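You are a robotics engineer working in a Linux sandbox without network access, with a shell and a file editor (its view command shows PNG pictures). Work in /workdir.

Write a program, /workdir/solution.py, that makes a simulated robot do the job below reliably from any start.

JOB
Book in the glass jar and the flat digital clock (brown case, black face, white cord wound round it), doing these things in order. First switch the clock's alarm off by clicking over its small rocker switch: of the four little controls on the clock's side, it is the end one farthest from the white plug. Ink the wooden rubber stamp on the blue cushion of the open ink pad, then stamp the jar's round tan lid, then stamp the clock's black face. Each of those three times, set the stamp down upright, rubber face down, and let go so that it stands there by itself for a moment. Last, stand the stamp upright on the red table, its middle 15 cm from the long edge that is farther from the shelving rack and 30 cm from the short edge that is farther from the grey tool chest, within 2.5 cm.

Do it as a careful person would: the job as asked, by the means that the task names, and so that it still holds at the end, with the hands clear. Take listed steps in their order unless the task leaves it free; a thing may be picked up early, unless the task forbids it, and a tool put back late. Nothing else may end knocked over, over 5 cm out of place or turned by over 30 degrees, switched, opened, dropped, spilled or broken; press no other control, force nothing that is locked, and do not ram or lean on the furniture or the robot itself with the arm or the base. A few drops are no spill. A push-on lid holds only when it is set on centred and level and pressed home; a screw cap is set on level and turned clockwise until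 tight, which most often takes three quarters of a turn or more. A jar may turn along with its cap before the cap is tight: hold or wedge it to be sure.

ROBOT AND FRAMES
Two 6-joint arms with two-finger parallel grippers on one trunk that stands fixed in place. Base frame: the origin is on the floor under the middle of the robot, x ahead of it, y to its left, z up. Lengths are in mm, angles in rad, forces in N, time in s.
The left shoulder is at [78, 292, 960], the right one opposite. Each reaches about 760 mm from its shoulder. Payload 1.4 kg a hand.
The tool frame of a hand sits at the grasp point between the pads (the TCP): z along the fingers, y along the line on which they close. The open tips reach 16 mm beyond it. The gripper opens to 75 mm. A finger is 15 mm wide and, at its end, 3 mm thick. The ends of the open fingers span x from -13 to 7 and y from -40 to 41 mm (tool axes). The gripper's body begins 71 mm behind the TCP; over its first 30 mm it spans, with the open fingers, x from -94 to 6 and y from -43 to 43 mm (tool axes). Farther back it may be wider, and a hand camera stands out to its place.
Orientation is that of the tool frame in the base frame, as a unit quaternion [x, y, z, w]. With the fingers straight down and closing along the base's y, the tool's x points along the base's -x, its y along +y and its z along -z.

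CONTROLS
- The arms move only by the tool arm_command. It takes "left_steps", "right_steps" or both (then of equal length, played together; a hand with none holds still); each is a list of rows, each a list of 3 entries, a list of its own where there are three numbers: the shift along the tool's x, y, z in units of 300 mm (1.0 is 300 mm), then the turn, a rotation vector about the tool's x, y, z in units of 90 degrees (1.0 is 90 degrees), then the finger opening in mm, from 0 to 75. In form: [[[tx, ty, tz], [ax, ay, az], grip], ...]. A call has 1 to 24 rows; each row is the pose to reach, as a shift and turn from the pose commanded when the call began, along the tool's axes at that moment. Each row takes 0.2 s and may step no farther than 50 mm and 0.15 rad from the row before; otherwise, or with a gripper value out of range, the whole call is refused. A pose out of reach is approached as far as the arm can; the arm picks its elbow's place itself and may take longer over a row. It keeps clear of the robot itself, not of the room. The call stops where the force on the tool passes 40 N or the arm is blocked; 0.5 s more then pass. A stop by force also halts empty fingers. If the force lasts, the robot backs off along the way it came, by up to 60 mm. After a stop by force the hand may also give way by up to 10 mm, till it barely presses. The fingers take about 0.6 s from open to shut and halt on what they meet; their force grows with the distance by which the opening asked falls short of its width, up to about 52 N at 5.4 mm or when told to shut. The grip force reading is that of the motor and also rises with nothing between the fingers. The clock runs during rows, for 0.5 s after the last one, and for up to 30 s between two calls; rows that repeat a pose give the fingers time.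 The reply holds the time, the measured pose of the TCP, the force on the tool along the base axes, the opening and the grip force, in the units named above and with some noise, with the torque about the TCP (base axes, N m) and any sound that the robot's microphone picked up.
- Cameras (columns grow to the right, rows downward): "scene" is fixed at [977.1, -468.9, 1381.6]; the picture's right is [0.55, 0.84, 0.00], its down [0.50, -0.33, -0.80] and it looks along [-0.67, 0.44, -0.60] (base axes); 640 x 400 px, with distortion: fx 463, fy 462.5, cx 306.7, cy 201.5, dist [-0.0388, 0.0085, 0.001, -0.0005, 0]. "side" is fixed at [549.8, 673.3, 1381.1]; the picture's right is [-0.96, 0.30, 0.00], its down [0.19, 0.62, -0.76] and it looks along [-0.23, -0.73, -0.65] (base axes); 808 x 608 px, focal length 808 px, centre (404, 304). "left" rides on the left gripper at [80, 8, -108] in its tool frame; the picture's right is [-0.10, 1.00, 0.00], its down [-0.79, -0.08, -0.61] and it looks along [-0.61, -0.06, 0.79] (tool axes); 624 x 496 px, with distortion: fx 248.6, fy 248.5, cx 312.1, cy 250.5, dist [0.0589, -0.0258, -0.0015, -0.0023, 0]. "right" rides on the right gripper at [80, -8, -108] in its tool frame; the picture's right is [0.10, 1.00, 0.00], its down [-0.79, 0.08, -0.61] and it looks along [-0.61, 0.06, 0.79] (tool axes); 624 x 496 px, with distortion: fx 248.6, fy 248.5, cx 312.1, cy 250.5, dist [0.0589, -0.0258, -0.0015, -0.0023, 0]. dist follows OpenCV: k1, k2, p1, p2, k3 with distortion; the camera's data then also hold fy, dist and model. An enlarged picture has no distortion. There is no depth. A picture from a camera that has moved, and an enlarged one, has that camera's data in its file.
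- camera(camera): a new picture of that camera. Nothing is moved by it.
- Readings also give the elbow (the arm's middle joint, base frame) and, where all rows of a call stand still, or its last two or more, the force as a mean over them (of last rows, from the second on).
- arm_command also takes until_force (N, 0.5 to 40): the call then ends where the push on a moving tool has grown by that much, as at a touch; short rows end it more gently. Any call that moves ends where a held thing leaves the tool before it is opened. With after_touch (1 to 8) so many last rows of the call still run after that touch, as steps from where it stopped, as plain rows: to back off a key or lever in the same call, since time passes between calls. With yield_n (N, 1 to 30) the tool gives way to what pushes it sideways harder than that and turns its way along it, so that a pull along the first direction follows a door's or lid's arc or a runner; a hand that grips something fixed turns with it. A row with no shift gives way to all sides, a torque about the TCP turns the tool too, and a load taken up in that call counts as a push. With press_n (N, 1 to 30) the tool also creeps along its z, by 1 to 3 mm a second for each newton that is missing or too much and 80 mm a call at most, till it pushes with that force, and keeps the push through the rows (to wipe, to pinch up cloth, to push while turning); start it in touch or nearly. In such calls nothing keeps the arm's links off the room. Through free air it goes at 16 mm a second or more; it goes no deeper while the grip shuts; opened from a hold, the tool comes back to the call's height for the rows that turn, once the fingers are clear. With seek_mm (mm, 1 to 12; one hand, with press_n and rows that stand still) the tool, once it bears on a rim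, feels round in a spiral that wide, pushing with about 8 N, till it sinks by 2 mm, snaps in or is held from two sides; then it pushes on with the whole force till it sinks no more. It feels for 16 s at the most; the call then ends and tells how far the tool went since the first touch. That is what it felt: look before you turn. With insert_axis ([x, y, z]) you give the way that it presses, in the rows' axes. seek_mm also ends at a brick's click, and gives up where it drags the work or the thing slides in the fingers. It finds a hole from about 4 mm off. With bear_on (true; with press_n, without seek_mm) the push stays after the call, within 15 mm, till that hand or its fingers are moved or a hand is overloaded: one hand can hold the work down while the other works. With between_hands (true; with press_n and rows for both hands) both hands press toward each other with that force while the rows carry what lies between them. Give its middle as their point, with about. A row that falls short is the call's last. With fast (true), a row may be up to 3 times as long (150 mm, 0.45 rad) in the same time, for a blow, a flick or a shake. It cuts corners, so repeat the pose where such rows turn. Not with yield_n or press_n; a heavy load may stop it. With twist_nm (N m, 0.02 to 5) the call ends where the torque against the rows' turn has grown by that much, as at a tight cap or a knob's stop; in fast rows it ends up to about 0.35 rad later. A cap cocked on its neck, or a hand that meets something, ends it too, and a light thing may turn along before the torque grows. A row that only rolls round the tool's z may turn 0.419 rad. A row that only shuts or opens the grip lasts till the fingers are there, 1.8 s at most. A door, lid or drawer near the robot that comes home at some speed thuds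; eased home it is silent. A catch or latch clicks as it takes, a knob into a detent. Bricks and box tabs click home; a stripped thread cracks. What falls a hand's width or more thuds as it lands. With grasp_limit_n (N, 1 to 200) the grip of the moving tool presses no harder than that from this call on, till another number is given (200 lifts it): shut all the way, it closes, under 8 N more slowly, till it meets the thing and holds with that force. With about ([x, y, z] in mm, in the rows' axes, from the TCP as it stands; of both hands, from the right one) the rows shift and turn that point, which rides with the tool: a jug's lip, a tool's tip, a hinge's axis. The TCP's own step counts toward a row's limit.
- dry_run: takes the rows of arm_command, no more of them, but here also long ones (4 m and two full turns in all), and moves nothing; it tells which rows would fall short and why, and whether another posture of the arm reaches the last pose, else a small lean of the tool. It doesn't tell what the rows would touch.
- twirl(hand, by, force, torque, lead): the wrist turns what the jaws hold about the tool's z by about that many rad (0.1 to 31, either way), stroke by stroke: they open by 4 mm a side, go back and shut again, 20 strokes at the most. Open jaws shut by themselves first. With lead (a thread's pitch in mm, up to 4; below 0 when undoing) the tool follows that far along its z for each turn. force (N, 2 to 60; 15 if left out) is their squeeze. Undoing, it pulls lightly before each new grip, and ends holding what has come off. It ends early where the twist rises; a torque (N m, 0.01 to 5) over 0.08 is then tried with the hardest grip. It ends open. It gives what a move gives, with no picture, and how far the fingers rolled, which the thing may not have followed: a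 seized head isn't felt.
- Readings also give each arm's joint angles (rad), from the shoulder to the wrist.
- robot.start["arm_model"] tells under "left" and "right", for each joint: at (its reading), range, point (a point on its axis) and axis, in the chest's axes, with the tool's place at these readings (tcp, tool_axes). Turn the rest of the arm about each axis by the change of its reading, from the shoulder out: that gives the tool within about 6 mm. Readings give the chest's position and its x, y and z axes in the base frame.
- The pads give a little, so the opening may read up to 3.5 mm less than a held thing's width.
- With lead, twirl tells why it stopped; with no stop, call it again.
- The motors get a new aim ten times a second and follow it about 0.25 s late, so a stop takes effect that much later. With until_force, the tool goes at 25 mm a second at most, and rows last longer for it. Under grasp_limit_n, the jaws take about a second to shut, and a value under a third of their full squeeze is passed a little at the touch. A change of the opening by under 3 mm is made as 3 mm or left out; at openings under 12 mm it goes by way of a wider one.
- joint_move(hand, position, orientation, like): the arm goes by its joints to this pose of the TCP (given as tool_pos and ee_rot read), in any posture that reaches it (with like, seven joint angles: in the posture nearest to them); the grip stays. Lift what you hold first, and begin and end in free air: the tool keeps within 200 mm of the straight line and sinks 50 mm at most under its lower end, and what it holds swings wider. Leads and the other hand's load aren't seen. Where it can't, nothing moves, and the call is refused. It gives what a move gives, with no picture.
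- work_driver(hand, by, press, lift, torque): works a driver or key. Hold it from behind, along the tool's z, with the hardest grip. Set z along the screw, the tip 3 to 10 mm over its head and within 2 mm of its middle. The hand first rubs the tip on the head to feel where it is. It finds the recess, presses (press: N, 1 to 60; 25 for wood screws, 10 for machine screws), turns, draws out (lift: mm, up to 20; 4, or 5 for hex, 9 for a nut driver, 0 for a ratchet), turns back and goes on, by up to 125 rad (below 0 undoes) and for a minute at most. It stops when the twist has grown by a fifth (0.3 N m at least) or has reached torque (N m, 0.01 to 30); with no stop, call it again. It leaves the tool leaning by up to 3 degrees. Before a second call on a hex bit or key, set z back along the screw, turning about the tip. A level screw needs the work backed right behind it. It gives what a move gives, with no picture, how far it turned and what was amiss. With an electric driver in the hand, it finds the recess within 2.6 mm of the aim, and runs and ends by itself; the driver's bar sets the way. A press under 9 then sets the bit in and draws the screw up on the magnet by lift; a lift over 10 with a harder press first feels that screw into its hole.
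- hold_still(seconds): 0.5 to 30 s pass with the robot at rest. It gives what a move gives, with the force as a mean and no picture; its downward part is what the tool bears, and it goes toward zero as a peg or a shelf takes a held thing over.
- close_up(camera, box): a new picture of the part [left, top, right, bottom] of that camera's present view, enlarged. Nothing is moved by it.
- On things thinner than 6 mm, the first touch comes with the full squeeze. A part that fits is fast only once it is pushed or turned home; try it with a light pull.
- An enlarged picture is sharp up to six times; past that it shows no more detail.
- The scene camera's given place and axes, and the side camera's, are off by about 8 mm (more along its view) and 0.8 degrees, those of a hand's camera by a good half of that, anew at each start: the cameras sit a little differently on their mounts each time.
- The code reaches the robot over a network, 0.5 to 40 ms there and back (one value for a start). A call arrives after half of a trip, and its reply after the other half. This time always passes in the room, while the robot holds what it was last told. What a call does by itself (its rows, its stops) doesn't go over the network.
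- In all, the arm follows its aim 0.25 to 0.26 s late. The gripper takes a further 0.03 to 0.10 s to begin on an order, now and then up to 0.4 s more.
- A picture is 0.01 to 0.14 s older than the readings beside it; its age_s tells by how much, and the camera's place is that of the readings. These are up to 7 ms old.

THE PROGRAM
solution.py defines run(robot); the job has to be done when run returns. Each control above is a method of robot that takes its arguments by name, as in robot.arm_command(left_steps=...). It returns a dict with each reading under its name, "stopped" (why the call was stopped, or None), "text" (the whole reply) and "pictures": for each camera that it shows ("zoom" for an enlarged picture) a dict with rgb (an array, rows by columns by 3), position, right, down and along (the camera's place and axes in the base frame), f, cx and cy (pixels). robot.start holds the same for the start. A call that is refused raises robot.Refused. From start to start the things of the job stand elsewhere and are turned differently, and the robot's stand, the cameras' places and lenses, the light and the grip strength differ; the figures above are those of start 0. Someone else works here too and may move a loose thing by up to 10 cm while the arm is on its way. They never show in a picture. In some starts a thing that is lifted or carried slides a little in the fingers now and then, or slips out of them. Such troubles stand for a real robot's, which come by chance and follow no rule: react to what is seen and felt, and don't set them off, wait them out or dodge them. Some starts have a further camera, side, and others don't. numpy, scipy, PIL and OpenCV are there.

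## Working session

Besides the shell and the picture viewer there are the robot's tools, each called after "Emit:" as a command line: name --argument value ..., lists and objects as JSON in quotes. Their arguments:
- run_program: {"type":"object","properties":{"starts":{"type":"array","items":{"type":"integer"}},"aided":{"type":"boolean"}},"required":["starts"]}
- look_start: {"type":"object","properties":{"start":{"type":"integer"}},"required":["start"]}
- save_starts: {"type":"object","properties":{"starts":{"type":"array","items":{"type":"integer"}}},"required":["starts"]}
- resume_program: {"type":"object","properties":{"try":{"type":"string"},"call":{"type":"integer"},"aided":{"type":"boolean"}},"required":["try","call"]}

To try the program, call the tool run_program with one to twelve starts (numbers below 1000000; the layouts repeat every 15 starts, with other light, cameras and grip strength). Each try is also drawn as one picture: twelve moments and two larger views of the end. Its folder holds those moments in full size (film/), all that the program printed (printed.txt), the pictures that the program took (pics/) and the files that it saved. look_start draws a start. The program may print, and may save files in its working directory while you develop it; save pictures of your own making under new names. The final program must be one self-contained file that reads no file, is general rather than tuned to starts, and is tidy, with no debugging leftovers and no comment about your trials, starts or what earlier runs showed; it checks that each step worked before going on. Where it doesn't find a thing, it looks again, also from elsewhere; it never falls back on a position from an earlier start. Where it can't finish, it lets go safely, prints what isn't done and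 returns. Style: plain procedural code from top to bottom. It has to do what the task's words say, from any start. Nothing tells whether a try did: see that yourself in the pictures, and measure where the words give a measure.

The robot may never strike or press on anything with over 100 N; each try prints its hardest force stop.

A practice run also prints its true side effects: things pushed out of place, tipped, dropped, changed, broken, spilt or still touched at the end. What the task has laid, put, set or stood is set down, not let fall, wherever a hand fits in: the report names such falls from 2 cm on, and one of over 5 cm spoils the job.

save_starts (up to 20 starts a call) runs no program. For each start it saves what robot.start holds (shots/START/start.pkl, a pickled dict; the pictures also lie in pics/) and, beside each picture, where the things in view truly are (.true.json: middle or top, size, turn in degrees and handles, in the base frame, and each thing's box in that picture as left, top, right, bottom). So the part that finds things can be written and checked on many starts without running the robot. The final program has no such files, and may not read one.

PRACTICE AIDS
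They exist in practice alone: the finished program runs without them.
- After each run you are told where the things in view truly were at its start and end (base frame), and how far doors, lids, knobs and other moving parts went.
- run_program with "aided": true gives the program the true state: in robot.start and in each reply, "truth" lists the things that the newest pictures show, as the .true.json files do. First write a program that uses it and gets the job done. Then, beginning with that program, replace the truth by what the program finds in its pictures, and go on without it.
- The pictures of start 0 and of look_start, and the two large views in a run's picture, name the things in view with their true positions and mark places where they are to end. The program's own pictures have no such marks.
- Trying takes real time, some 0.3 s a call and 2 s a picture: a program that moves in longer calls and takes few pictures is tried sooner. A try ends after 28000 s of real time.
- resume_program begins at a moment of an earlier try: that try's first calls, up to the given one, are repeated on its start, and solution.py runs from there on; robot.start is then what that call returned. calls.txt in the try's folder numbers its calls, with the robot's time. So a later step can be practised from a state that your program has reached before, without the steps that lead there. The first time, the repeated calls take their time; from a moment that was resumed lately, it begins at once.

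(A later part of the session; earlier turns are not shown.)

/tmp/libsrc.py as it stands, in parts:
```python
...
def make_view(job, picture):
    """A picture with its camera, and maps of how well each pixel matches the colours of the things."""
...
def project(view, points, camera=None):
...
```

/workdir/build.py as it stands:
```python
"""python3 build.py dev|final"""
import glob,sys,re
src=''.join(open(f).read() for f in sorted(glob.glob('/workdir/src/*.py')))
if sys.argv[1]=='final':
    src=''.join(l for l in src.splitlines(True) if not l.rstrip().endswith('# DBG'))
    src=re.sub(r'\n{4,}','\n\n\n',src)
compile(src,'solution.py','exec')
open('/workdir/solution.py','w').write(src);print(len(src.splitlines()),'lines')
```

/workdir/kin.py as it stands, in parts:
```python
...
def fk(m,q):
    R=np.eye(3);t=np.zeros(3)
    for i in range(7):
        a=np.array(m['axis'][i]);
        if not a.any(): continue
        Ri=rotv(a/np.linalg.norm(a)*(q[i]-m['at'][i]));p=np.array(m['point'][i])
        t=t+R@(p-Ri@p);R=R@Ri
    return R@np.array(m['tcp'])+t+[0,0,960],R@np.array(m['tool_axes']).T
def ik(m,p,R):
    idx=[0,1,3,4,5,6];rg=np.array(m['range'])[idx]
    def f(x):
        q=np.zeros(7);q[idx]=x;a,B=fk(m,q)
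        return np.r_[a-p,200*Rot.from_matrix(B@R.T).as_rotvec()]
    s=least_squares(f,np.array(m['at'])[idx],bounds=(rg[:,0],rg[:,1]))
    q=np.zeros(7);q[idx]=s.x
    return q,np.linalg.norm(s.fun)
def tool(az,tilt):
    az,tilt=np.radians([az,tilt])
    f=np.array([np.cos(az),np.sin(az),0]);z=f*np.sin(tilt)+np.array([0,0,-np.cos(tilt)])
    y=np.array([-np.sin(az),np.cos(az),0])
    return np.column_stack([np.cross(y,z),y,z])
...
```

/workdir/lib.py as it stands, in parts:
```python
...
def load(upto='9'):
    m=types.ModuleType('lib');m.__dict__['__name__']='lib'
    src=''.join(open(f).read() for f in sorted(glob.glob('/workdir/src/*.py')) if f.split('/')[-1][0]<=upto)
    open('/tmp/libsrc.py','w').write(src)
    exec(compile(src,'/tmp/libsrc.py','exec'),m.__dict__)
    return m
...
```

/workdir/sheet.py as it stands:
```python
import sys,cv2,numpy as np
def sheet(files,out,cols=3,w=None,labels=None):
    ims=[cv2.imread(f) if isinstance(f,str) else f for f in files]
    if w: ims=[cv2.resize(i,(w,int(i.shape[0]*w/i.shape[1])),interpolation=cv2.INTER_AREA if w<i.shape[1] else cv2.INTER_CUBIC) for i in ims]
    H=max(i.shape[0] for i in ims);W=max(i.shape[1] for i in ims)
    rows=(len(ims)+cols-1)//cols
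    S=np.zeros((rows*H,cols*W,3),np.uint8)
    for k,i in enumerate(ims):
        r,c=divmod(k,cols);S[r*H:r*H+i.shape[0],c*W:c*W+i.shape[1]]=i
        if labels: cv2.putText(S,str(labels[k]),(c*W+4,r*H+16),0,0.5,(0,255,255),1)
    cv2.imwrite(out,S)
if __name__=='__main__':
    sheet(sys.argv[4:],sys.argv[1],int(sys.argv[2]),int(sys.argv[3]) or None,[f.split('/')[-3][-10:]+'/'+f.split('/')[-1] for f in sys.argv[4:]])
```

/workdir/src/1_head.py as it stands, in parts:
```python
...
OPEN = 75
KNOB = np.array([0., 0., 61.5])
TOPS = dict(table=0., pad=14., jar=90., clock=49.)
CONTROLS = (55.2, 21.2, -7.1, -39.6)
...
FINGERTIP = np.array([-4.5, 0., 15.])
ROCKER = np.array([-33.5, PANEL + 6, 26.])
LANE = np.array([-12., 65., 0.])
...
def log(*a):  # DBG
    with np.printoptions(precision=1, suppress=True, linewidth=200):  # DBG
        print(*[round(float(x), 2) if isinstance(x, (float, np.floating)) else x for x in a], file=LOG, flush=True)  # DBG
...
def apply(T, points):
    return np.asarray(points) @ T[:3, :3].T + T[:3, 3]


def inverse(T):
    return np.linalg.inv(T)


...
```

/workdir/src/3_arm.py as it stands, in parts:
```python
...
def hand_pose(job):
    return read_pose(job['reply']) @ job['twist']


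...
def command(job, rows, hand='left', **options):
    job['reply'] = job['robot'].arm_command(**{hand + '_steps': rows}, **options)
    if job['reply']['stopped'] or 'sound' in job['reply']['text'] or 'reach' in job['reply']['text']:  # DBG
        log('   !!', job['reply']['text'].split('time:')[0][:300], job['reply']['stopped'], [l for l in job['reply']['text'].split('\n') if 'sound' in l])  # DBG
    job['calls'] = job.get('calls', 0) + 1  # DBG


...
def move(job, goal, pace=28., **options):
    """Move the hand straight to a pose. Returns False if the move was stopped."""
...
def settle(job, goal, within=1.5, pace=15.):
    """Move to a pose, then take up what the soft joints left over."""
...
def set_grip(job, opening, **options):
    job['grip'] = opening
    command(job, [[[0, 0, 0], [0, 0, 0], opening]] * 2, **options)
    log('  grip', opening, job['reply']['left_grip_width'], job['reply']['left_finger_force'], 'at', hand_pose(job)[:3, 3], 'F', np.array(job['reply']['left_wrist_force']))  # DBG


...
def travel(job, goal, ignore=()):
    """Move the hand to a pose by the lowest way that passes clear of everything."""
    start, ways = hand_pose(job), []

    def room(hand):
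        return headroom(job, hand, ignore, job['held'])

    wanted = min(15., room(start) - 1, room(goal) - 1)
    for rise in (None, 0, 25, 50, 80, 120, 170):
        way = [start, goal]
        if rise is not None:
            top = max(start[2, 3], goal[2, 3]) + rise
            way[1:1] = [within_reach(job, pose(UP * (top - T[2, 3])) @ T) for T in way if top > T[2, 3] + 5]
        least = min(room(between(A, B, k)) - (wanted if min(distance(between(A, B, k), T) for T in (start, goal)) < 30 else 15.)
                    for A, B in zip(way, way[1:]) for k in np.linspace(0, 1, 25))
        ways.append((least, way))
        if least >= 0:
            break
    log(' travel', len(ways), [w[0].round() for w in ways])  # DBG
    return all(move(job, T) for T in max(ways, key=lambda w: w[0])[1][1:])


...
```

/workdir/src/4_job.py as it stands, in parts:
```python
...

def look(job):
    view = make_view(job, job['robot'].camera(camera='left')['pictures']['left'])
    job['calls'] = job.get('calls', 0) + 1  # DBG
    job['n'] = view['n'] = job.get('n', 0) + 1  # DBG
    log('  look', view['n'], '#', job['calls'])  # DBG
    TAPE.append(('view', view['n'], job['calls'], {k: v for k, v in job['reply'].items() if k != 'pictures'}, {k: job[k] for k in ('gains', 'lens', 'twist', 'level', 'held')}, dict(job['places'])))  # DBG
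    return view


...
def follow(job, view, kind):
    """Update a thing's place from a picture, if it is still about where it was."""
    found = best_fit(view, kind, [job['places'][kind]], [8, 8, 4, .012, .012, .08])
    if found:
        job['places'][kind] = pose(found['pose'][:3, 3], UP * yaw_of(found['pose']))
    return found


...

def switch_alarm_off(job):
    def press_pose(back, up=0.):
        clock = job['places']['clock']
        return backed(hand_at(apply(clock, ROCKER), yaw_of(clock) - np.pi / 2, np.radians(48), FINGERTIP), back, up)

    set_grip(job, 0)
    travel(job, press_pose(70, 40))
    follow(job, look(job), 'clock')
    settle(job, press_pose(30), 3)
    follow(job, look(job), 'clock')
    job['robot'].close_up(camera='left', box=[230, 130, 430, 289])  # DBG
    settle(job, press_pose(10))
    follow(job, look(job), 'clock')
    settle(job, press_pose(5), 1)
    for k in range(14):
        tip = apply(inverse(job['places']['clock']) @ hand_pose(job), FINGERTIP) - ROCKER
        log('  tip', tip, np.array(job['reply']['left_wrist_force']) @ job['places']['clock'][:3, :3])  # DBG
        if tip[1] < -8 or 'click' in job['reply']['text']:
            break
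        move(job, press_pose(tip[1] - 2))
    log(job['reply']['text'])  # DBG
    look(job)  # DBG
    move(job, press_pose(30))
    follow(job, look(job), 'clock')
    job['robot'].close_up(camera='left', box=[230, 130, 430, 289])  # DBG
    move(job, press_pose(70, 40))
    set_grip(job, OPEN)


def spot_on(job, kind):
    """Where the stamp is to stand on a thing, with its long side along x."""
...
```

View /workdir/v/a.png

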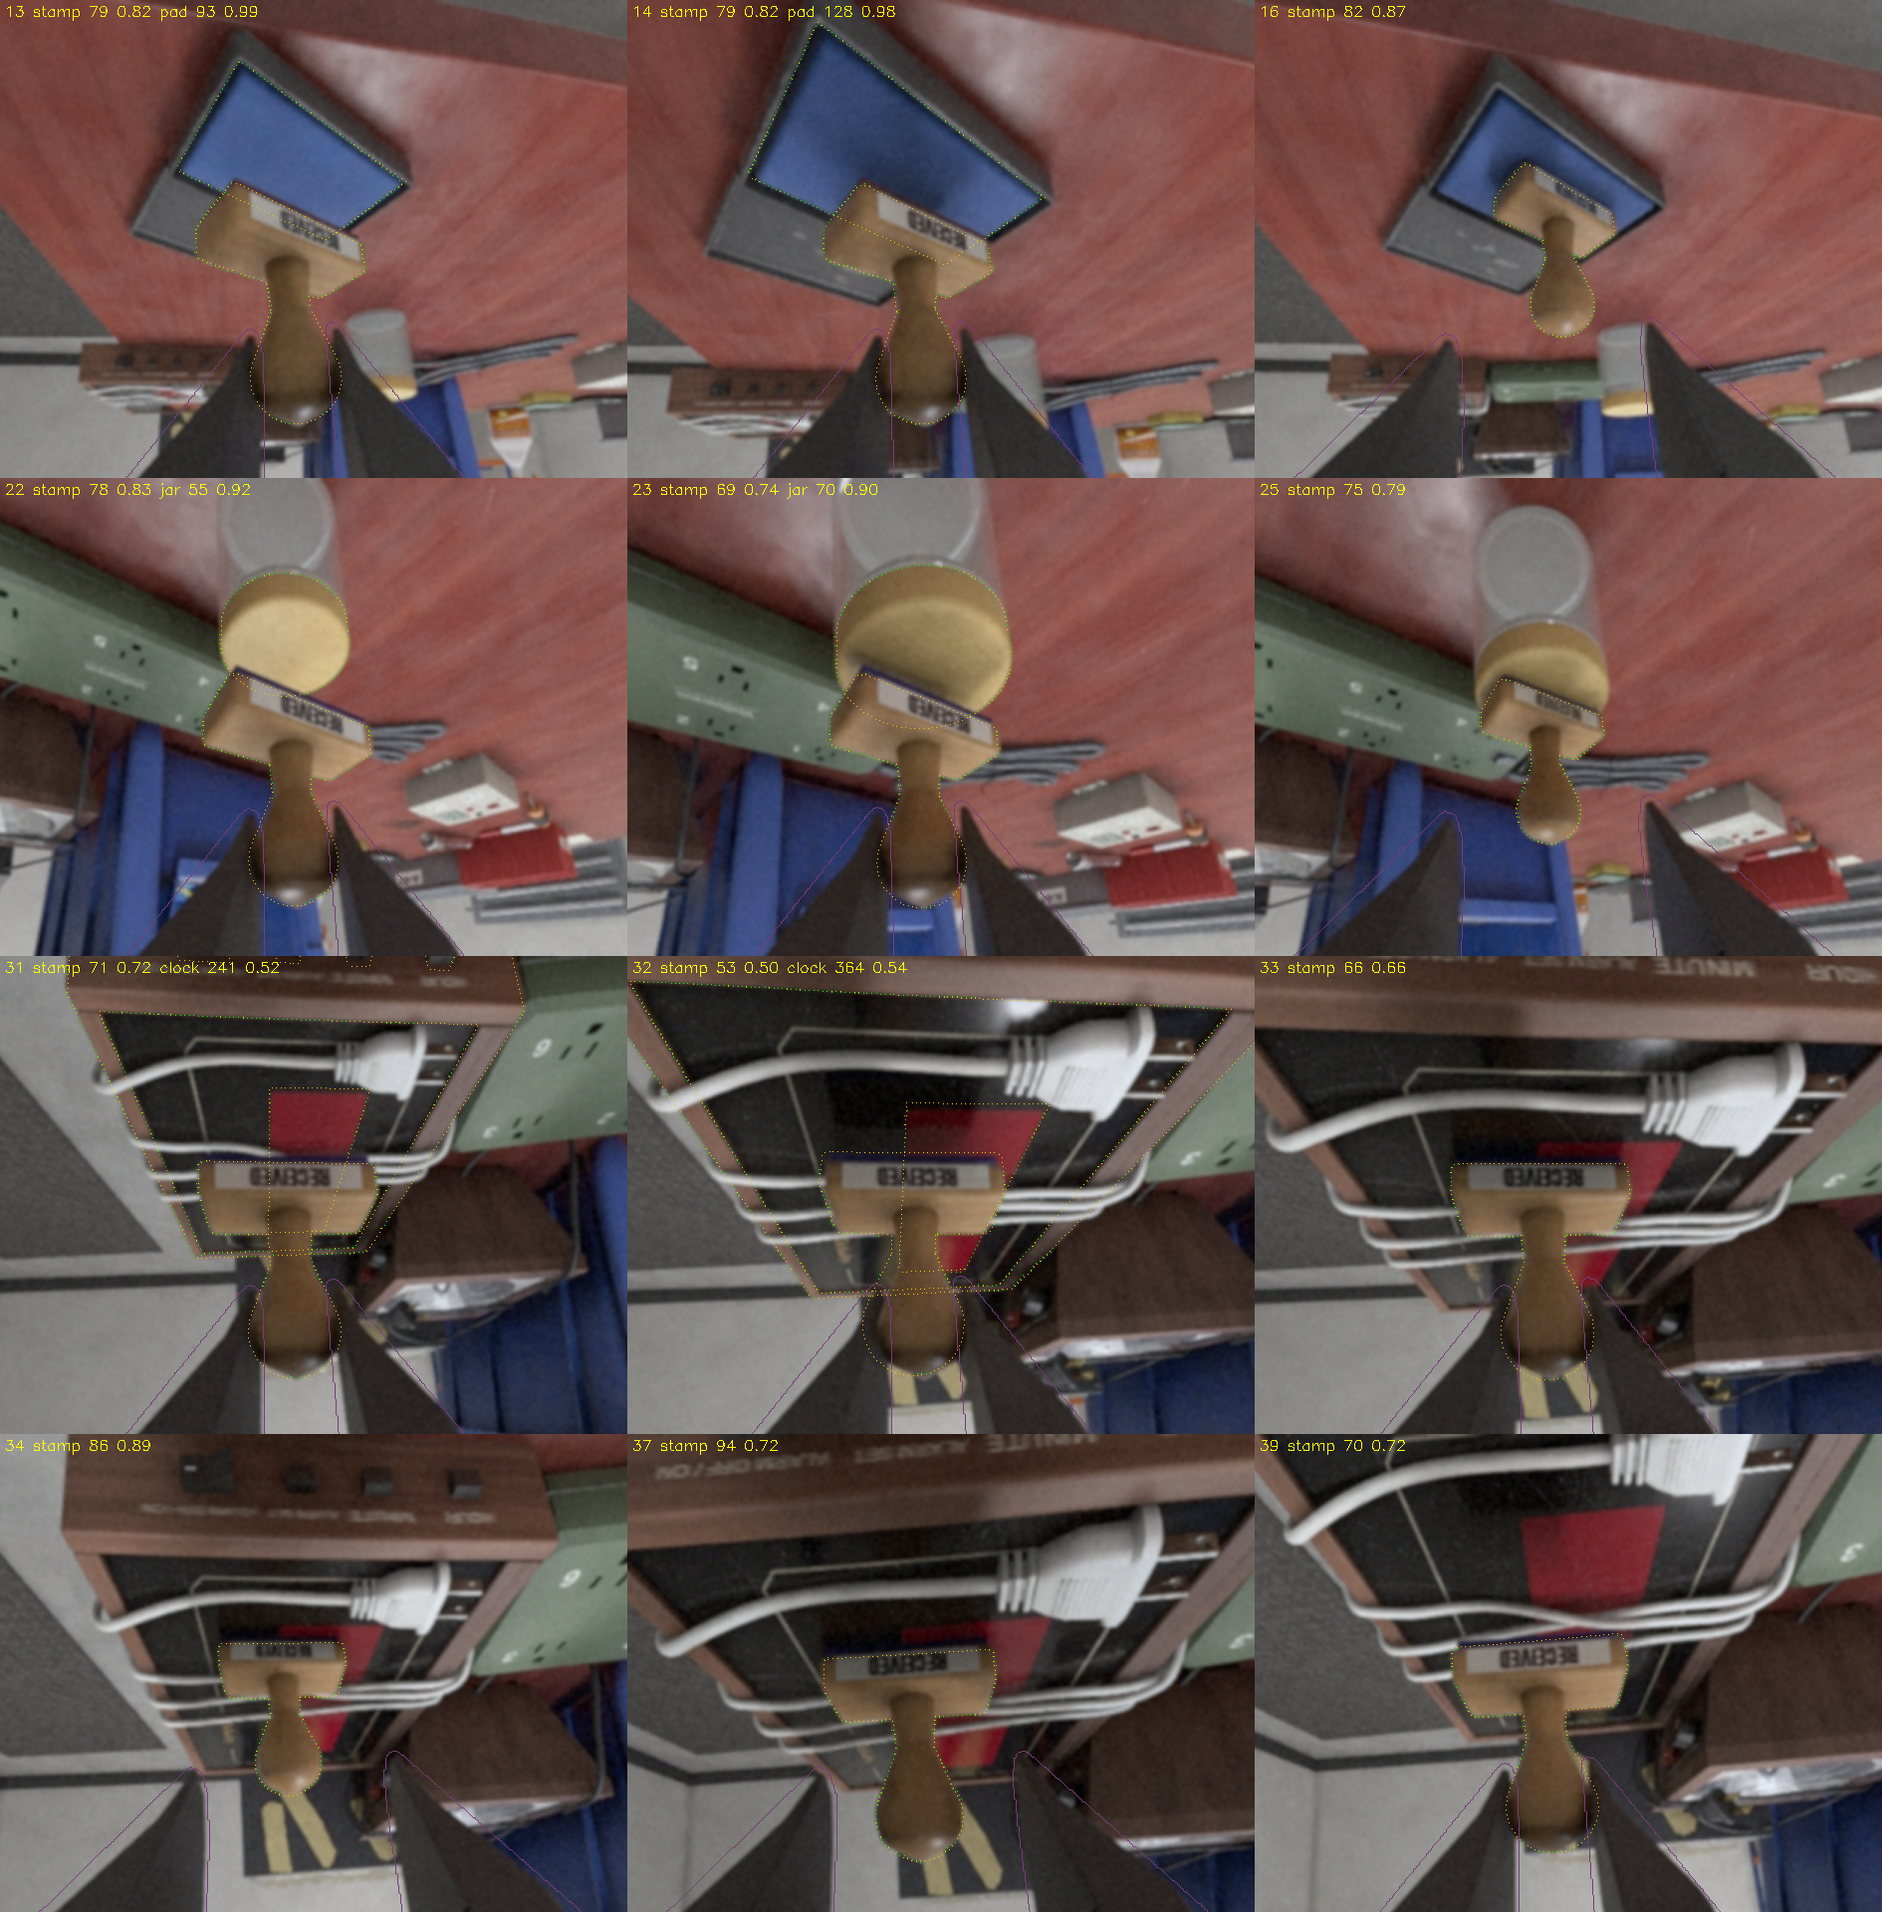

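```bash
cd /workdir && python3 - <<'E'
s=open('src/4_job.py').read()
a=s.index("    job['robot'].close_up(camera='left', box=[230, 130, 430, 289])  # DBG\n    settle(job, press_pose(10))");b=s.index("    set_grip(job, OPEN)\n\n\ndef spot_on")
s=s[:a]+'''    settle(job, press_pose(8), 2)
    follow(job, look(job), 'clock')
    settle(job, press_pose(5), 1.5)
    first = job['places']['clock']
    for k in range(25):
        follow(job, look(job), 'clock')
        tip = apply(inverse(job['places']['clock']) @ hand_pose(job), FINGERTIP) - ROCKER
        log('  tip', tip, np.array(job['reply']['left_wrist_force']) @ job['places']['clock'][:3, :3], apply(inverse(first) @ hand_pose(job), FINGERTIP) - ROCKER)  # DBG
        if apply(inverse(first) @ hand_pose(job), FINGERTIP)[1] - ROCKER[1] < -12 or 'click' in job['reply']['text']:
            break
        move(job, press_pose(tip[1] - 4))
    log(job['reply']['text'][:400])  # DBG
    move(job, press_pose(30))
    settle(job, press_pose(50, 60), 5)
    follow(job, look(job), 'clock')
    zoom_rocker(job)
'''+s[b:]
s=s.replace('''    travel(job, press_pose(70, 40))
    follow(job, look(job), 'clock')
''','''    travel(job, press_pose(50, 60))
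    follow(job, look(job), 'clock')
    zoom_rocker(job)
''')
s=s.replace('''def switch_alarm_off(job):''','''def zoom_rocker(job):
    view = look(job)
    x, y = project(view, apply(job['places']['clock'], ROCKER))[0]
    look(job, [int(x) - 52, int(y) - 41, int(x) + 52, int(y) + 41])


def switch_alarm_off(job):''')
s=s.replace('''def look(job):
    view = make_view(job, job['robot'].camera(camera='left')['pictures']['left'])
''','''def look(job, box=None):
    """A new view from the hand's camera, or an enlarged one of a box in it."""
    if box is None:
        view = make_view(job, job['robot'].camera(camera='left')['pictures']['left'])
    else:
        view = make_view(job, job['robot'].close_up(camera='left', box=box)['pictures']['zoom'])
''')
s=s.replace("        switch_alarm_off(job)\n","        switch_alarm_off(job)\n        return  # DBG\n")
open('src/4_job.py','w').write(s)
s=open('src/1_head.py').read()
s=s.replace("ROCKER = np.array([-33.5,","ROCKER = np.array([-32.,").replace("clock=49.)","clock=47.)")
open('src/1_head.py','w').write(s)
s=open('src/3_arm.py').read()
s=s.replace("""    if job['reply']['stopped'] or 'sound' in job['reply']['text'] or 'reach' in job['reply']['text']:  # DBG
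        log('   !!', job['reply']['text'].split('time:')[0][:300], job['reply']['stopped'], [l for l in job['reply']['text'].split('\\n') if 'sound' in l])  # DBG
""","""    odd = [l for l in job['reply']['text'].split('\\n') if not l.startswith(('left', 'right', 'time', 'chest'))]  # DBG
    if odd or job['reply']['stopped']:  # DBG
        log('   !!', odd, job['reply']['stopped'])  # DBG
""").replace("[w[0].round() for w in ways]","[round(w[0]) for w in ways]")
open('src/3_arm.py','w').write(s)
E
python3 build.py dev
```

```text
806 lines
```

Emit:
run_program --starts '[0,3,1]' --aided true

```text
start 0: the program ran to its end; ended at 33 s after 47 calls; force stops 0; side effects: none; picture: runs/008_start0/film.png
truly, at the start (base frame, mm): alarm switch middle [469.0, -100.0, 786.0], turned to 12.0 degrees (shut -12.0, open 12.0); rubber stamp middle [495.0, 142.0, 799.0], turned -135.0 degrees; ink pad top [367.0, 229.0, 774.0], turned -163.0 degrees; lid middle [608.0, 170.0, 837.0], turned -135.0 degrees; digital clock middle [586.0, -161.0, 785.0], turned -135.0 degrees; red table top [1115.0, 386.0, 760.0], turned -135.0 degrees; ink pad middle [377.0, 194.0, 768.0], turned -163.0 degrees; frosted glass jar middle [608.0, 170.0, 797.0], turned -135.0 degrees; minute button middle [513.0, -58.0, 786.0], slid to -0.0 (shut 0.0, open 2.0); hour button middle [537.0, -34.0, 786.0], slid to -0.0 (shut 0.0, open 2.0); alarm set button middle [493.0, -78.0, 786.0], slid to -0.0 (shut 0.0, open 2.0); clock plug middle [544.0, -62.0, 814.0], turned -42.0 degrees; number 6 strip outlet middle [616.0, 7.0, 789.0], slid to -0.0 (shut 0.0, open 0.0)
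truly, at the end (base frame, mm): alarm switch middle [475.0, -111.0, 786.0], turned to 12.0 degrees (shut -12.0, open 12.0); rubber stamp middle [495.0, 142.0, 799.0], turned -135.0 degrees; ink pad top [367.0, 229.0, 774.0], turned -163.0 degrees; lid middle [608.0, 170.0, 837.0], turned -135.0 degrees; digital clock middle [593.0, -169.0, 785.0], turned -134.0 degrees; red table top [1115.0, 386.0, 760.0], turned -135.0 degrees; alarm set button middle [498.0, -88.0, 786.0], slid to -0.0 (shut 0.0, open 2.0); minute button middle [518.0, -68.0, 786.0], slid to -0.0 (shut 0.0, open 2.0); clock plug middle [547.0, -72.0, 814.0], turned -41.0 degrees; hour button middle [541.0, -44.0, 786.0], slid to -0.0 (shut 0.0, open 2.0); clock cord middle [568.0, -149.0, 792.0]; number 6 strip outlet middle [616.0, 7.0, 789.0], slid to -0.0 (shut 0.0, open 0.0); number 3 strip outlet middle [663.0, -28.0, 789.0], slid to -0.0 (shut 0.0, open 0.0); flash rate dial middle [684.0, -149.0, 838.0], turned to 0.0 degrees (shut 0.0, open 270.0); number 5 strip outlet middle [659.0, 64.0, 789.0], slid to -0.0 (shut 0.0, open 0.0); power strip middle [684.0, 49.0, 779.0], turned -127.0 degrees
truly, parts that move: alarm switch turns from -12 (shut) to 12 (open) degrees: 12 at the start, 11.1 to 12 on the way, 12 at the end; minute button slides from 0 (shut) to 2 (open) mm: -0 at the start, -0 to -0 on the way, -0 at the end; hour button slides from 0 (shut) to 2 (open) mm: -0 at the start, -0 to -0 on the way, -0 at the end; alarm set button slides from 0 (shut) to 2 (open) mm: -0 at the start, -0 to -0 on the way, -0 at the end; number 6 strip outlet slides from 0 (shut) to 0 (open) mm: -0 at the start, -0 to -0 on the way, -0 at the end; number 5 strip outlet slides from 0 (shut) to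 0 (open) mm: -0 at the start, -0 to -0 on the way, -0 at the end; number 3 strip outlet slides from 0 (shut) to 0 (open) mm: -0 at the start, -0 to -0 on the way, -0 at the end; number 4 strip outlet slides from 0 (shut) to 0 (open) mm: -0 at the start, -0 to -0 on the way, -0 at the end

start 3: the program ran to its end; ended at 25 s after 32 calls; force stops 0; side effects: none; picture: runs/008_start3/film.png
truly, at the start (base frame, mm): alarm switch middle [505.0, -136.0, 786.0], turned to 12.0 degrees (shut -12.0, open 12.0); rubber stamp middle [530.0, 106.0, 799.0], turned -135.0 degrees; ink pad top [425.0, 18.0, 774.0], turned -138.0 degrees; lid middle [643.0, 134.0, 837.0], turned -135.0 degrees; digital clock middle [621.0, -196.0, 785.0], turned -135.0 degrees; red table top [1150.0, 350.0, 760.0], turned -135.0 degrees; ink pad middle [449.0, -9.0, 768.0], turned -138.0 degrees; alarm set button middle [528.0, -114.0, 786.0], slid to -0.0 (shut 0.0, open 2.0); frosted glass jar middle [643.0, 134.0, 797.0], turned -135.0 degrees; clock plug middle [579.0, -97.0, 814.0], turned -42.0 degrees
truly, at the end (base frame, mm): alarm switch middle [505.0, -136.0, 786.0], turned to -12.0 degrees (shut -12.0, open 12.0); rubber stamp middle [530.0, 106.0, 799.0], turned -135.0 degrees; ink pad top [425.0, 18.0, 774.0], turned -138.0 degrees; lid middle [643.0, 134.0, 837.0], turned -135.0 degrees; digital clock middle [622.0, -197.0, 785.0], turned -135.0 degrees; red table top [1150.0, 350.0, 760.0], turned -135.0 degrees; alarm set button middle [528.0, -114.0, 786.0], slid to -0.0 (shut 0.0, open 2.0); minute button middle [548.0, -94.0, 786.0], slid to -0.0 (shut 0.0, open 2.0); clock plug middle [579.0, -97.0, 814.0], turned -42.0 degrees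; hour button middle [572.0, -70.0, 786.0], slid to -0.0 (shut 0.0, open 2.0); ink pad middle [449.0, -9.0, 768.0], turned -138.0 degrees; clock cord middle [597.0, -176.0, 792.0]; number 6 strip outlet middle [652.0, -29.0, 789.0], slid to -0.0 (shut 0.0, open 0.0); number 3 strip outlet middle [698.0, -63.0, 789.0], slid to -0.0 (shut 0.0, open 0.0); number 5 strip outlet middle [694.0, 29.0, 789.0], slid to -0.0 (shut 0.0, open 0.0); flash rate dial middle [719.0, -184.0, 838.0], turned to 0.0 degrees (shut 0.0, open 270.0)
truly, parts that move: alarm switch turns from -12 (shut) to 12 (open) degrees: 12 at the start, -12 to 12 on the way, -12 at the end; alarm set button slides from 0 (shut) to 2 (open) mm: -0 at the start, -0 to -0 on the way, -0 at the end; number 6 strip outlet slides from 0 (shut) to 0 (open) mm: -0 at the start, -0 to -0 on the way, -0 at the end; number 5 strip outlet slides from 0 (shut) to 0 (open) mm: -0 at the start, -0 to -0 on the way, -0 at the end; number 3 strip outlet slides from 0 (shut) to 0 (open) mm: -0 at the start, -0 to -0 on the way, -0 at the end; number 4 strip outlet slides from 0 (shut) to 0 (open) mm: -0 at the start, -0 to -0 on the way, -0 at the end; hour button slides from 0 (shut) to 2 (open) mm: -0 at the start, -0 to -0 on the way, -0 at the end; minute button slides from 0 (shut) to 2 (open) mm: -0 at the start, -0 to -0 on the way, -0 at the end

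start 1: the program ran to its end; ended at 35 s after 46 calls; force stops 0; side effects: none; picture: runs/008_start1/film.png
truly, at the start (base frame, mm): alarm switch middle [469.0, -100.0, 786.0], turned to 12.0 degrees (shut -12.0, open 12.0); rubber stamp middle [495.0, 142.0, 799.0], turned -135.0 degrees; ink pad top [457.0, 20.0, 774.0], turned 70.0 degrees; lid middle [608.0, 170.0, 837.0], turned -135.0 degrees; digital clock middle [586.0, -161.0, 785.0], turned -135.0 degrees; red table top [1115.0, 386.0, 760.0], turned -135.0 degrees; alarm set button middle [493.0, -78.0, 786.0], slid to -0.0 (shut 0.0, open 2.0); minute button middle [513.0, -58.0, 786.0], slid to -0.0 (shut 0.0, open 2.0); clock plug middle [544.0, -62.0, 814.0], turned -42.0 degrees; ink pad middle [423.0, 33.0, 768.0], turned 70.0 degrees; hour button middle [537.0, -34.0, 786.0], slid to -0.0 (shut 0.0, open 2.0); clock cord middle [562.0, -140.0, 792.0]; frosted glass jar middle [608.0, 170.0, 797.0], turned -135.0 degrees; number 6 strip outlet middle [616.0, 7.0, 789.0], slid to -0.0 (shut 0.0, open 0.0); flash rate dial middle [684.0, -149.0, 838.0], turned to 0.0 degrees (shut 0.0, open 270.0); number 3 strip outlet middle [663.0, -28.0, 789.0], slid to -0.0 (shut 0.0, open 0.0)
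truly, at the end (base frame, mm): alarm switch middle [479.0, -107.0, 786.0], turned to 12.0 degrees (shut -12.0, open 12.0); rubber stamp middle [495.0, 142.0, 799.0], turned -135.0 degrees; ink pad top [457.0, 20.0, 774.0], turned 70.0 degrees; lid middle [608.0, 170.0, 837.0], turned -135.0 degrees; digital clock middle [596.0, -167.0, 785.0], turned -135.0 degrees; red table top [1115.0, 386.0, 760.0], turned -135.0 degrees; alarm set button middle [502.0, -85.0, 786.0], slid to -0.0 (shut 0.0, open 2.0); minute button middle [522.0, -65.0, 786.0], slid to -0.0 (shut 0.0, open 2.0); ink pad middle [423.0, 33.0, 768.0], turned 70.0 degrees; clock plug middle [551.0, -69.0, 814.0], turned -42.0 degrees; hour button middle [546.0, -41.0, 786.0], slid to -0.0 (shut 0.0, open 2.0); clock cord middle [571.0, -147.0, 792.0]; number 6 strip outlet middle [616.0, 7.0, 788.0], slid to -0.0 (shut 0.0, open 0.0); number 3 strip outlet middle [663.0, -28.0, 788.0], slid to -0.0 (shut 0.0, open 0.0); number 5 strip outlet middle [659.0, 64.0, 788.0], slid to -0.0 (shut 0.0, open 0.0); flash rate dial middle [684.0, -149.0, 838.0], turned to 0.0 degrees (shut 0.0, open 270.0)
truly, parts that move: alarm switch turns from -12 (shut) to 12 (open) degrees: 12 at the start, 11.1 to 12 on the way, 12 at the end; alarm set button slides from 0 (shut) to 2 (open) mm: -0 at the start, -0 to -0 on the way, -0 at the end; minute button slides from 0 (shut) to 2 (open) mm: -0 at the start, -0 to -0 on the way, -0 at the end; hour button slides from 0 (shut) to 2 (open) mm: -0 at the start, -0 to -0 on the way, -0 at the end; number 6 strip outlet slides from 0 (shut) to 0 (open) mm: -0 at the start, -0 to -0 on the way, -0 at the end; flash rate dial turns from 0 (shut) to 270 (open) degrees: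 0 at the start, 0 to 0 on the way, 0 at the end; number 3 strip outlet slides from 0 (shut) to 0 (open) mm: -0 at the start, -0 to -0 on the way, -0 at the end; number 5 strip outlet slides from 0 (shut) to 0 (open) mm: -0 at the start, -0 to -0 on the way, -0 at the end
```

```bash
cd /workdir && for s in 0 3 1; do echo == $s; grep -E "tip|!!|^hand|^lens" runs/008_start$s/log.txt | cut -c1-170; done; python3 sheet.py v/b.png 3 624 runs/008_start{0,3,1}/pics/*zoom.png
```

```text
== 0
lens [ 0.5  3.  -0.8] 249 234
hand [-2.2  1.5 -1.3] 758.82 0.97 [ 0.3 -0.2  3.2  0.7  1.1  0.2 -0.9 -1.1 -3.4]
hand [-0.7 -0.1  0.3] 762.65 0.98 [ 0.4  0.1  3.9 -0.3  1.2 -0.3 -0.1 -1.4 -3.7]
  tip [-1.6  4.  -0.5] [-0.2  5.9  1.5] [-0.2  4.3 -0.7]
  tip [-1.9  3.3 -3.3] [-0.1  6.2  0.5] [-0.3  4.2 -3.7]
  tip [-3.9  2.7 -2.4] [-0.9  5.4  1.5] [-0.4  3.  -2.7]
  tip [-4.5  2.3 -4.6] [-1.8  6.6  1.8] [-0.2  3.  -4.5]
  tip [-4.9  2.2 -4.3] [-1.7  8.   1.1] [-0.   2.3 -3.8]
  tip [-3.5  2.8 -4.8] [-3.   2.4  0.2] [ 2.2  2.6 -3.8]
  tip [-1.7  3.8 -5.3] [-2.4  2.4  0. ] [ 4.2  2.7 -4. ]
  tip [11.4 -3.   0.4] [-0.5  0.6 -1.8] [16.1 -4.8  2.4]
  tip [11.1 -2.7  3.7] [ 0.4 12.2  1.7] [11.1 -6.7  5.4]
  tip [ 3.9 -2.4  2.5] [-0.4  9.3  2. ] [  2.3 -10.3   3.9]
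  tip [ 4.2 -2.5  0.4] [1.  6.1 2.2] [  0.5 -15.3   1.8]
== 3
lens [-6.2 -1.5  4. ] 249 200
hand [ 0.7 -2.7 -0.1] 759.02 0.97 [ 2.6 -0.1 -2.2 -2.1  1.1 -3.  -0.5 -0.9  5.2]
hand [ 0.2 -0.7  0.2] 759.12 0.98 [ 2.2 -0.4 -2.5 -2.8  1.8 -2.2  0.6 -1.4  4.8]
  tip [-1.5  5.3  0.1] [-1.1 11.7  2.1] [-1.1  5.2 -0.1]
  tip [-0.7  3.6 -3.2] [-0.7 12.4  2. ] [ 0.1  3.7 -3.8]
  tip [-0.5  3.5 -3.8] [-1.4  7.7  0.6] [-0.2  3.3 -3.2]
  tip [-0.1  3.5 -3.8] [-0.4  5.5 -1.2] [ 0.1  2.8 -2.6]
  tip [ 0.1  3.4 -4.1] [ 0.8  0.4 -0.2] [ 0.7  2.7 -2.9]
   !! ['heard: click'] None
  tip [-0.   1.4 -2.6] [-1.5 11.1  0.9] [ 0.8 -0.7 -0.1]
== 1
lens [-4.2 -0.3  0.2] 224 205
hand [-0.8 -1.7  2. ] 757.45 0.96 [ 0.2 -0.4  0.3 -0.2  0.7 -1.8 -0.2 -0.3  1.5]
hand [ 0.1 -0.5  0.1] 759.77 0.97 [ 0.2 -0.5 -0.1 -0.   0.4 -1.4 -0.2  0.2  1.5]
  tip [-1.4  4.7 -1.1] [0.6 1.  2.4] [-0.4  4.6 -0.4]
  tip [-1.6  3.3 -0.1] [-1.1  6.4  0.7] [0.2 3.4 0.5]
  tip [-2.9  2.7 -3.8] [-0.1  4.8  1.1] [-0.9  2.4 -2.9]
  tip [-2.8  2.5 -3.4] [-1.6  3.5  0.6] [-0.4  2.2 -2.5]
  tip [-2.8  2.6 -3.5] [-1.9  7.   1.1] [ 0.2  2.2 -2.7]
  tip [-2.4  2.7 -4.1] [-1.2 -0.1  0.4] [ 0.6  2.  -2.7]
  tip [-2.4  2.8 -4.3] [-2.2  6.7  1.3] [ 0.9  1.8 -2.7]
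  tip [-2.2  2.9 -3.9] [-1.   5.   0.1] [ 1.6  1.6 -2.3]
  tip [-2.3  2.9 -3. ] [-2.   9.1  1.1] [ 2.6 -0.1 -1.5]
  tip [-1.8  3.  -0.4] [-2.8  8.1  0.9] [ 4.8 -2.2  0.9]
  tip [14.1 -4.1 14.2] [-0.2  1.5  1.3] [ 19.1 -15.1  13. ]
```

View /workdir/v/b.png

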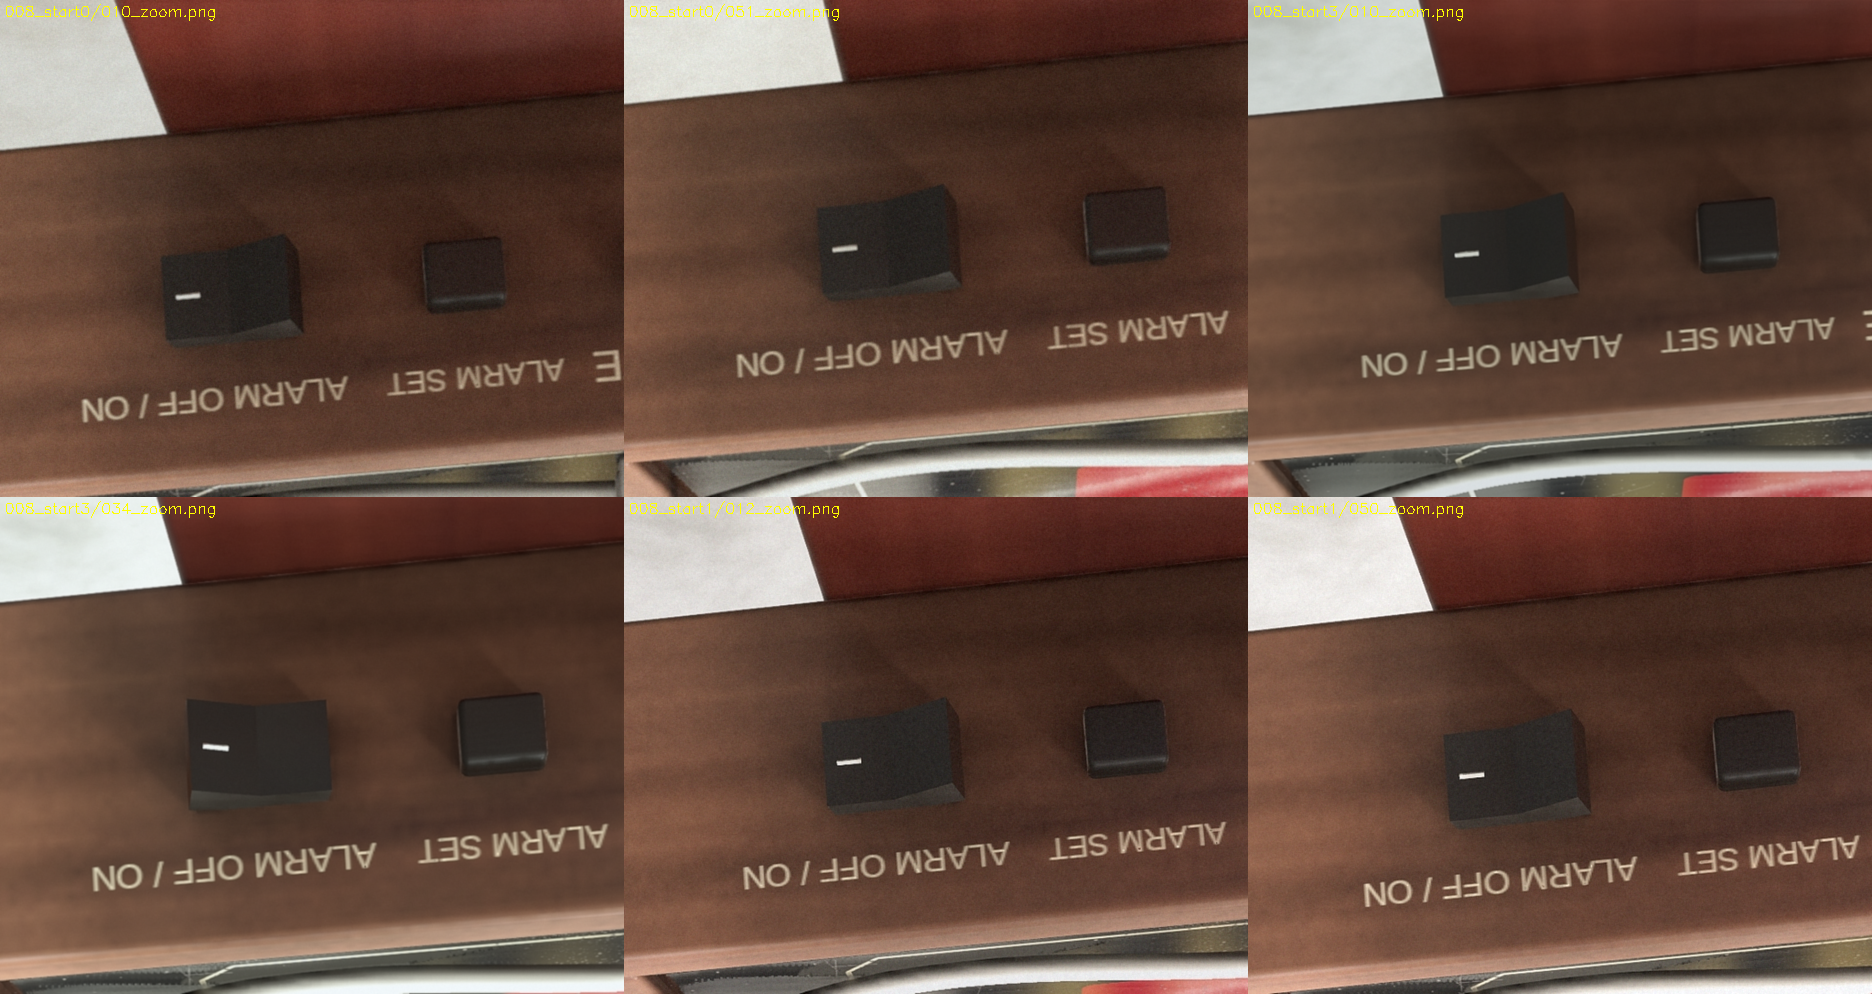

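```bash
cd /workdir
cat > stiff.py <<'E'
import pickle,numpy as np
from kin import *
L=[((300,170,1030),8,0),((400,120,1000),12,0),((430,80,1000),15,0),((350,150,950),20,0),((350,150,950),45,0),((400,170,900),45,0),((440,160,880),45,0),((380,200,900),30,20),((380,200,900),30,-20),((500,180,950),45,0),((560,170,930),50,0),((480,50,950),45,0),((400,-20,900),45,0),((400,-30,850),45,0),((400,200,920),45,0),((320,220,900),45,0),((350,150,950),45,0),((300,300,1000),10,0)]
idx=[0,1,3,4,5,6]
for s in (0,4,12):
    st,log=pickle.load(open(f'runs/004_start{s}/log.pkl','rb'));m=st['arm_model']['left'];A=[];B=[];D=[];prev=np.array(m['at'])
    for (p,t,da),(h,r,z) in zip(L,log):
        R=tool(np.degrees(np.arctan2(p[1]-300,p[0]-60))+da,t);qc,e=ik(m,np.array(p,float),R)
        pm=np.array(r['left_tool_pos']);Rm=Rot.from_quat(r['left_ee_rot']).as_matrix();q,e2=ik(m,pm,Rm)
        p0,R0=fk(m,q);J=[]
        for i in idx:
            d=np.zeros(7);d[i]=1e-5;p1,R1=fk(m,q+d);J.append(np.r_[(p1-p0)/1000,Rot.from_matrix(R1@R0.T).as_rotvec()]/1e-5)
        tau=np.array(J)@np.r_[r['left_wrist_force'],r['left_wrist_torque']]
        A.append((qc-q)[idx]);B.append(-tau);D.append(np.sign(q-prev)[idx]);prev=q
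    A,B,D=map(np.array,(A,B,D))
    print(s)
    for j in range(6):
        k,c=np.polyfit(A[:,j],B[:,j],1);X=np.c_[D[:,j],np.ones(len(A))];b=np.linalg.lstsq(X,A[:,j],rcond=None)[0]
        print(' j',j,'kp %.1f off %.2f corr %.2f'%(k,c,np.corrcoef(A[:,j],B[:,j])[0,1]),'lag=%.1f*sign%+.1f sd %.1f mrad'%(b[0]*1e3,b[1]*1e3,np.std(A[:,j]-X@b)*1e3), (A[:,j]*D[:,j]*1e3).round().astype(int).tolist() if s==0 else '')
E
python3 stiff.py; grep -A40 "grip 0" runs/008_start1/log.txt | grep -E "move" | cut -c1-170 | head -30
```

```text
0
 j 0 kp 25.9 off -0.12 corr 0.50 lag=3.1*sign-0.2 sd 5.1 mrad [0, 2, 3, 12, 3, 9, 6, -1, 0, 12, -4, 2, 9, 4, 9, -4, -3, -3]
 j 1 kp -15.5 off -0.29 corr -0.24 lag=8.2*sign-0.9 sd 7.1 mrad [5, 12, 12, 16, 12, 11, 14, 3, -7, 5, 2, 21, 6, 9, 8, 14, -8, 10]
 j 2 kp 108.1 off -0.39 corr 0.71 lag=5.9*sign-1.0 sd 7.7 mrad [8, 11, 19, 10, 13, 3, 5, 12, -13, 13, -6, -5, 3, 2, 9, 12, 4, 8]
 j 3 kp -11.9 off -0.36 corr -0.11 lag=5.2*sign+0.4 sd 7.9 mrad [4, 1, 12, 4, 11, 16, 17, 8, -11, -5, 12, -5, 6, -2, 2, 5, 17, 0]
 j 4 kp 1.2 off 0.07 corr 0.04 lag=0.0*sign-1.5 sd 5.0 mrad [-4, 3, -5, 3, 2, 1, 0, 3, 6, 11, 3, -1, -2, -3, -10, 6, -9, -3]
 j 5 kp 0.9 off -0.03 corr 0.08 lag=1.2*sign-1.9 sd 5.7 mrad [10, 1, -4, -9, 6, 2, -3, 8, 3, 13, 4, 2, -2, -3, -6, 4, -8, -4]
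4
 j 0 kp 19.1 off 0.09 corr 0.29 lag=2.9*sign-2.0 sd 2.7 mrad 
 j 1 kp -3.1 off -0.00 corr -0.05 lag=9.1*sign+0.4 sd 4.9 mrad 
 j 2 kp 119.5 off 0.07 corr 0.86 lag=7.7*sign-1.0 sd 4.1 mrad 
 j 3 kp -34.9 off -0.17 corr -0.39 lag=7.6*sign+0.2 sd 4.6 mrad 
 j 4 kp 1.1 off -0.00 corr 0.03 lag=-0.1*sign-0.6 sd 3.8 mrad 
 j 5 kp 8.2 off 0.01 corr 0.60 lag=-0.2*sign-0.1 sd 3.8 mrad 
12
 j 0 kp 42.3 off 0.06 corr 0.60 lag=3.0*sign-0.5 sd 3.4 mrad 
 j 1 kp -10.1 off -0.04 corr -0.17 lag=8.2*sign+0.4 sd 5.8 mrad 
 j 2 kp 83.5 off -0.15 corr 0.72 lag=7.5*sign-0.7 sd 6.9 mrad 
 j 3 kp -8.7 off -0.24 corr -0.10 lag=6.0*sign-2.2 sd 5.6 mrad 
 j 4 kp -5.0 off -0.01 corr -0.18 lag=0.7*sign-0.5 sd 5.4 mrad 
 j 5 kp 6.7 off 0.01 corr 0.43 lag=1.9*sign-2.9 sd 4.3 mrad 
  move 9 (428.0 -45.3 852.5 yaw -45.7 lean 48.0) err [0.3 3.9 3.2] [-0.3 -0.1  0.6] F [-3.1  2.5  0.6] w 0.0 t 15.1 # 7
  move 5 (441.8 -61.6 790.8 yaw -45.2 lean 48.0) err [-1.1 -0.3  0.5] [ 0.1  0.  -0.4] F [-3.3  3.2  2.9] w 0.0 t 16.9 # 11
  move 2 (456.7 -77.4 790.8 yaw -45.2 lean 48.0) err [ 2.7 -2.   2. ] [-0.5 -0.6 -0.4] F [-4.2  3.4  1.2] w 0.0 t 18.0 # 13
  move 1 (456.7 -77.4 790.8 yaw -45.2 lean 48.0) err [ 1.  -1.6  1.5] [-0.1 -0.5  0. ] F [-1.4  2.2  1.2] w 0.0 t 18.8 # 14
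  move 1 (456.7 -77.4 790.8 yaw -45.2 lean 48.0) err [ 0.2 -0.1 -0.1] [ 0.1 -0.  -0.1] F [-0.1  0.6  0.3] w 0.0 t 19.5 # 15
  move 1 (459.9 -78.6 791.3 yaw -45.2 lean 48.0) err [-1.6  1.2 -2.6] [0.2 0.5 0.4] F [-4.1  2.6  2.1] w 0.0 t 20.4 # 17
  move 1 (459.9 -78.6 791.3 yaw -45.2 lean 48.0) err [-1.3  0.  -1.6] [0.2 0.4 0.1] F [ 0.1  0.9 -0.4] w 0.0 t 21.1 # 18
  move 1 (459.9 -78.6 791.3 yaw -45.2 lean 48.0) err [-0.  -0.6 -0.4] [ 0.1 -0.  -0.1] F [-0.3  1.1  2.4] w 0.0 t 22.0 # 19
  move 1 (463.7 -81.1 791.9 yaw -45.1 lean 48.0) err [-2.5  1.4 -0. ] [ 0.3  0.3 -0.1] F [-5.3  3.8  0.7] w 0.0 t 22.8 # 21
  move 1 (465.1 -81.4 791.9 yaw -45.1 lean 48.0) err [-3.8  0.3 -3.2] [ 0.4  1.  -0.4] F [-3.5  3.3  1.1] w 0.0 t 23.7 # 23
  move 1 (466.0 -81.9 792.2 yaw -44.9 lean 48.0) err [-4.3  0.9 -3.2] [ 0.4  0.8 -0.3] F [-3.6  1.4  0.6] w 0.0 t 24.6 # 25
  move 1 (466.4 -81.8 792.2 yaw -44.9 lean 48.0) err [-4.3  1.3 -3.4] [ 0.4  0.8 -0.3] F [-6.3  3.6  1.1] w 0.0 t 25.4 # 27
  move 1 (466.8 -81.3 792.1 yaw -44.8 lean 48.0) err [-4.2  0.9 -3.2] [ 0.4  0.9 -0.3] F [-0.8 -0.9  0.4] w 0.0 t 26.3 # 29
```

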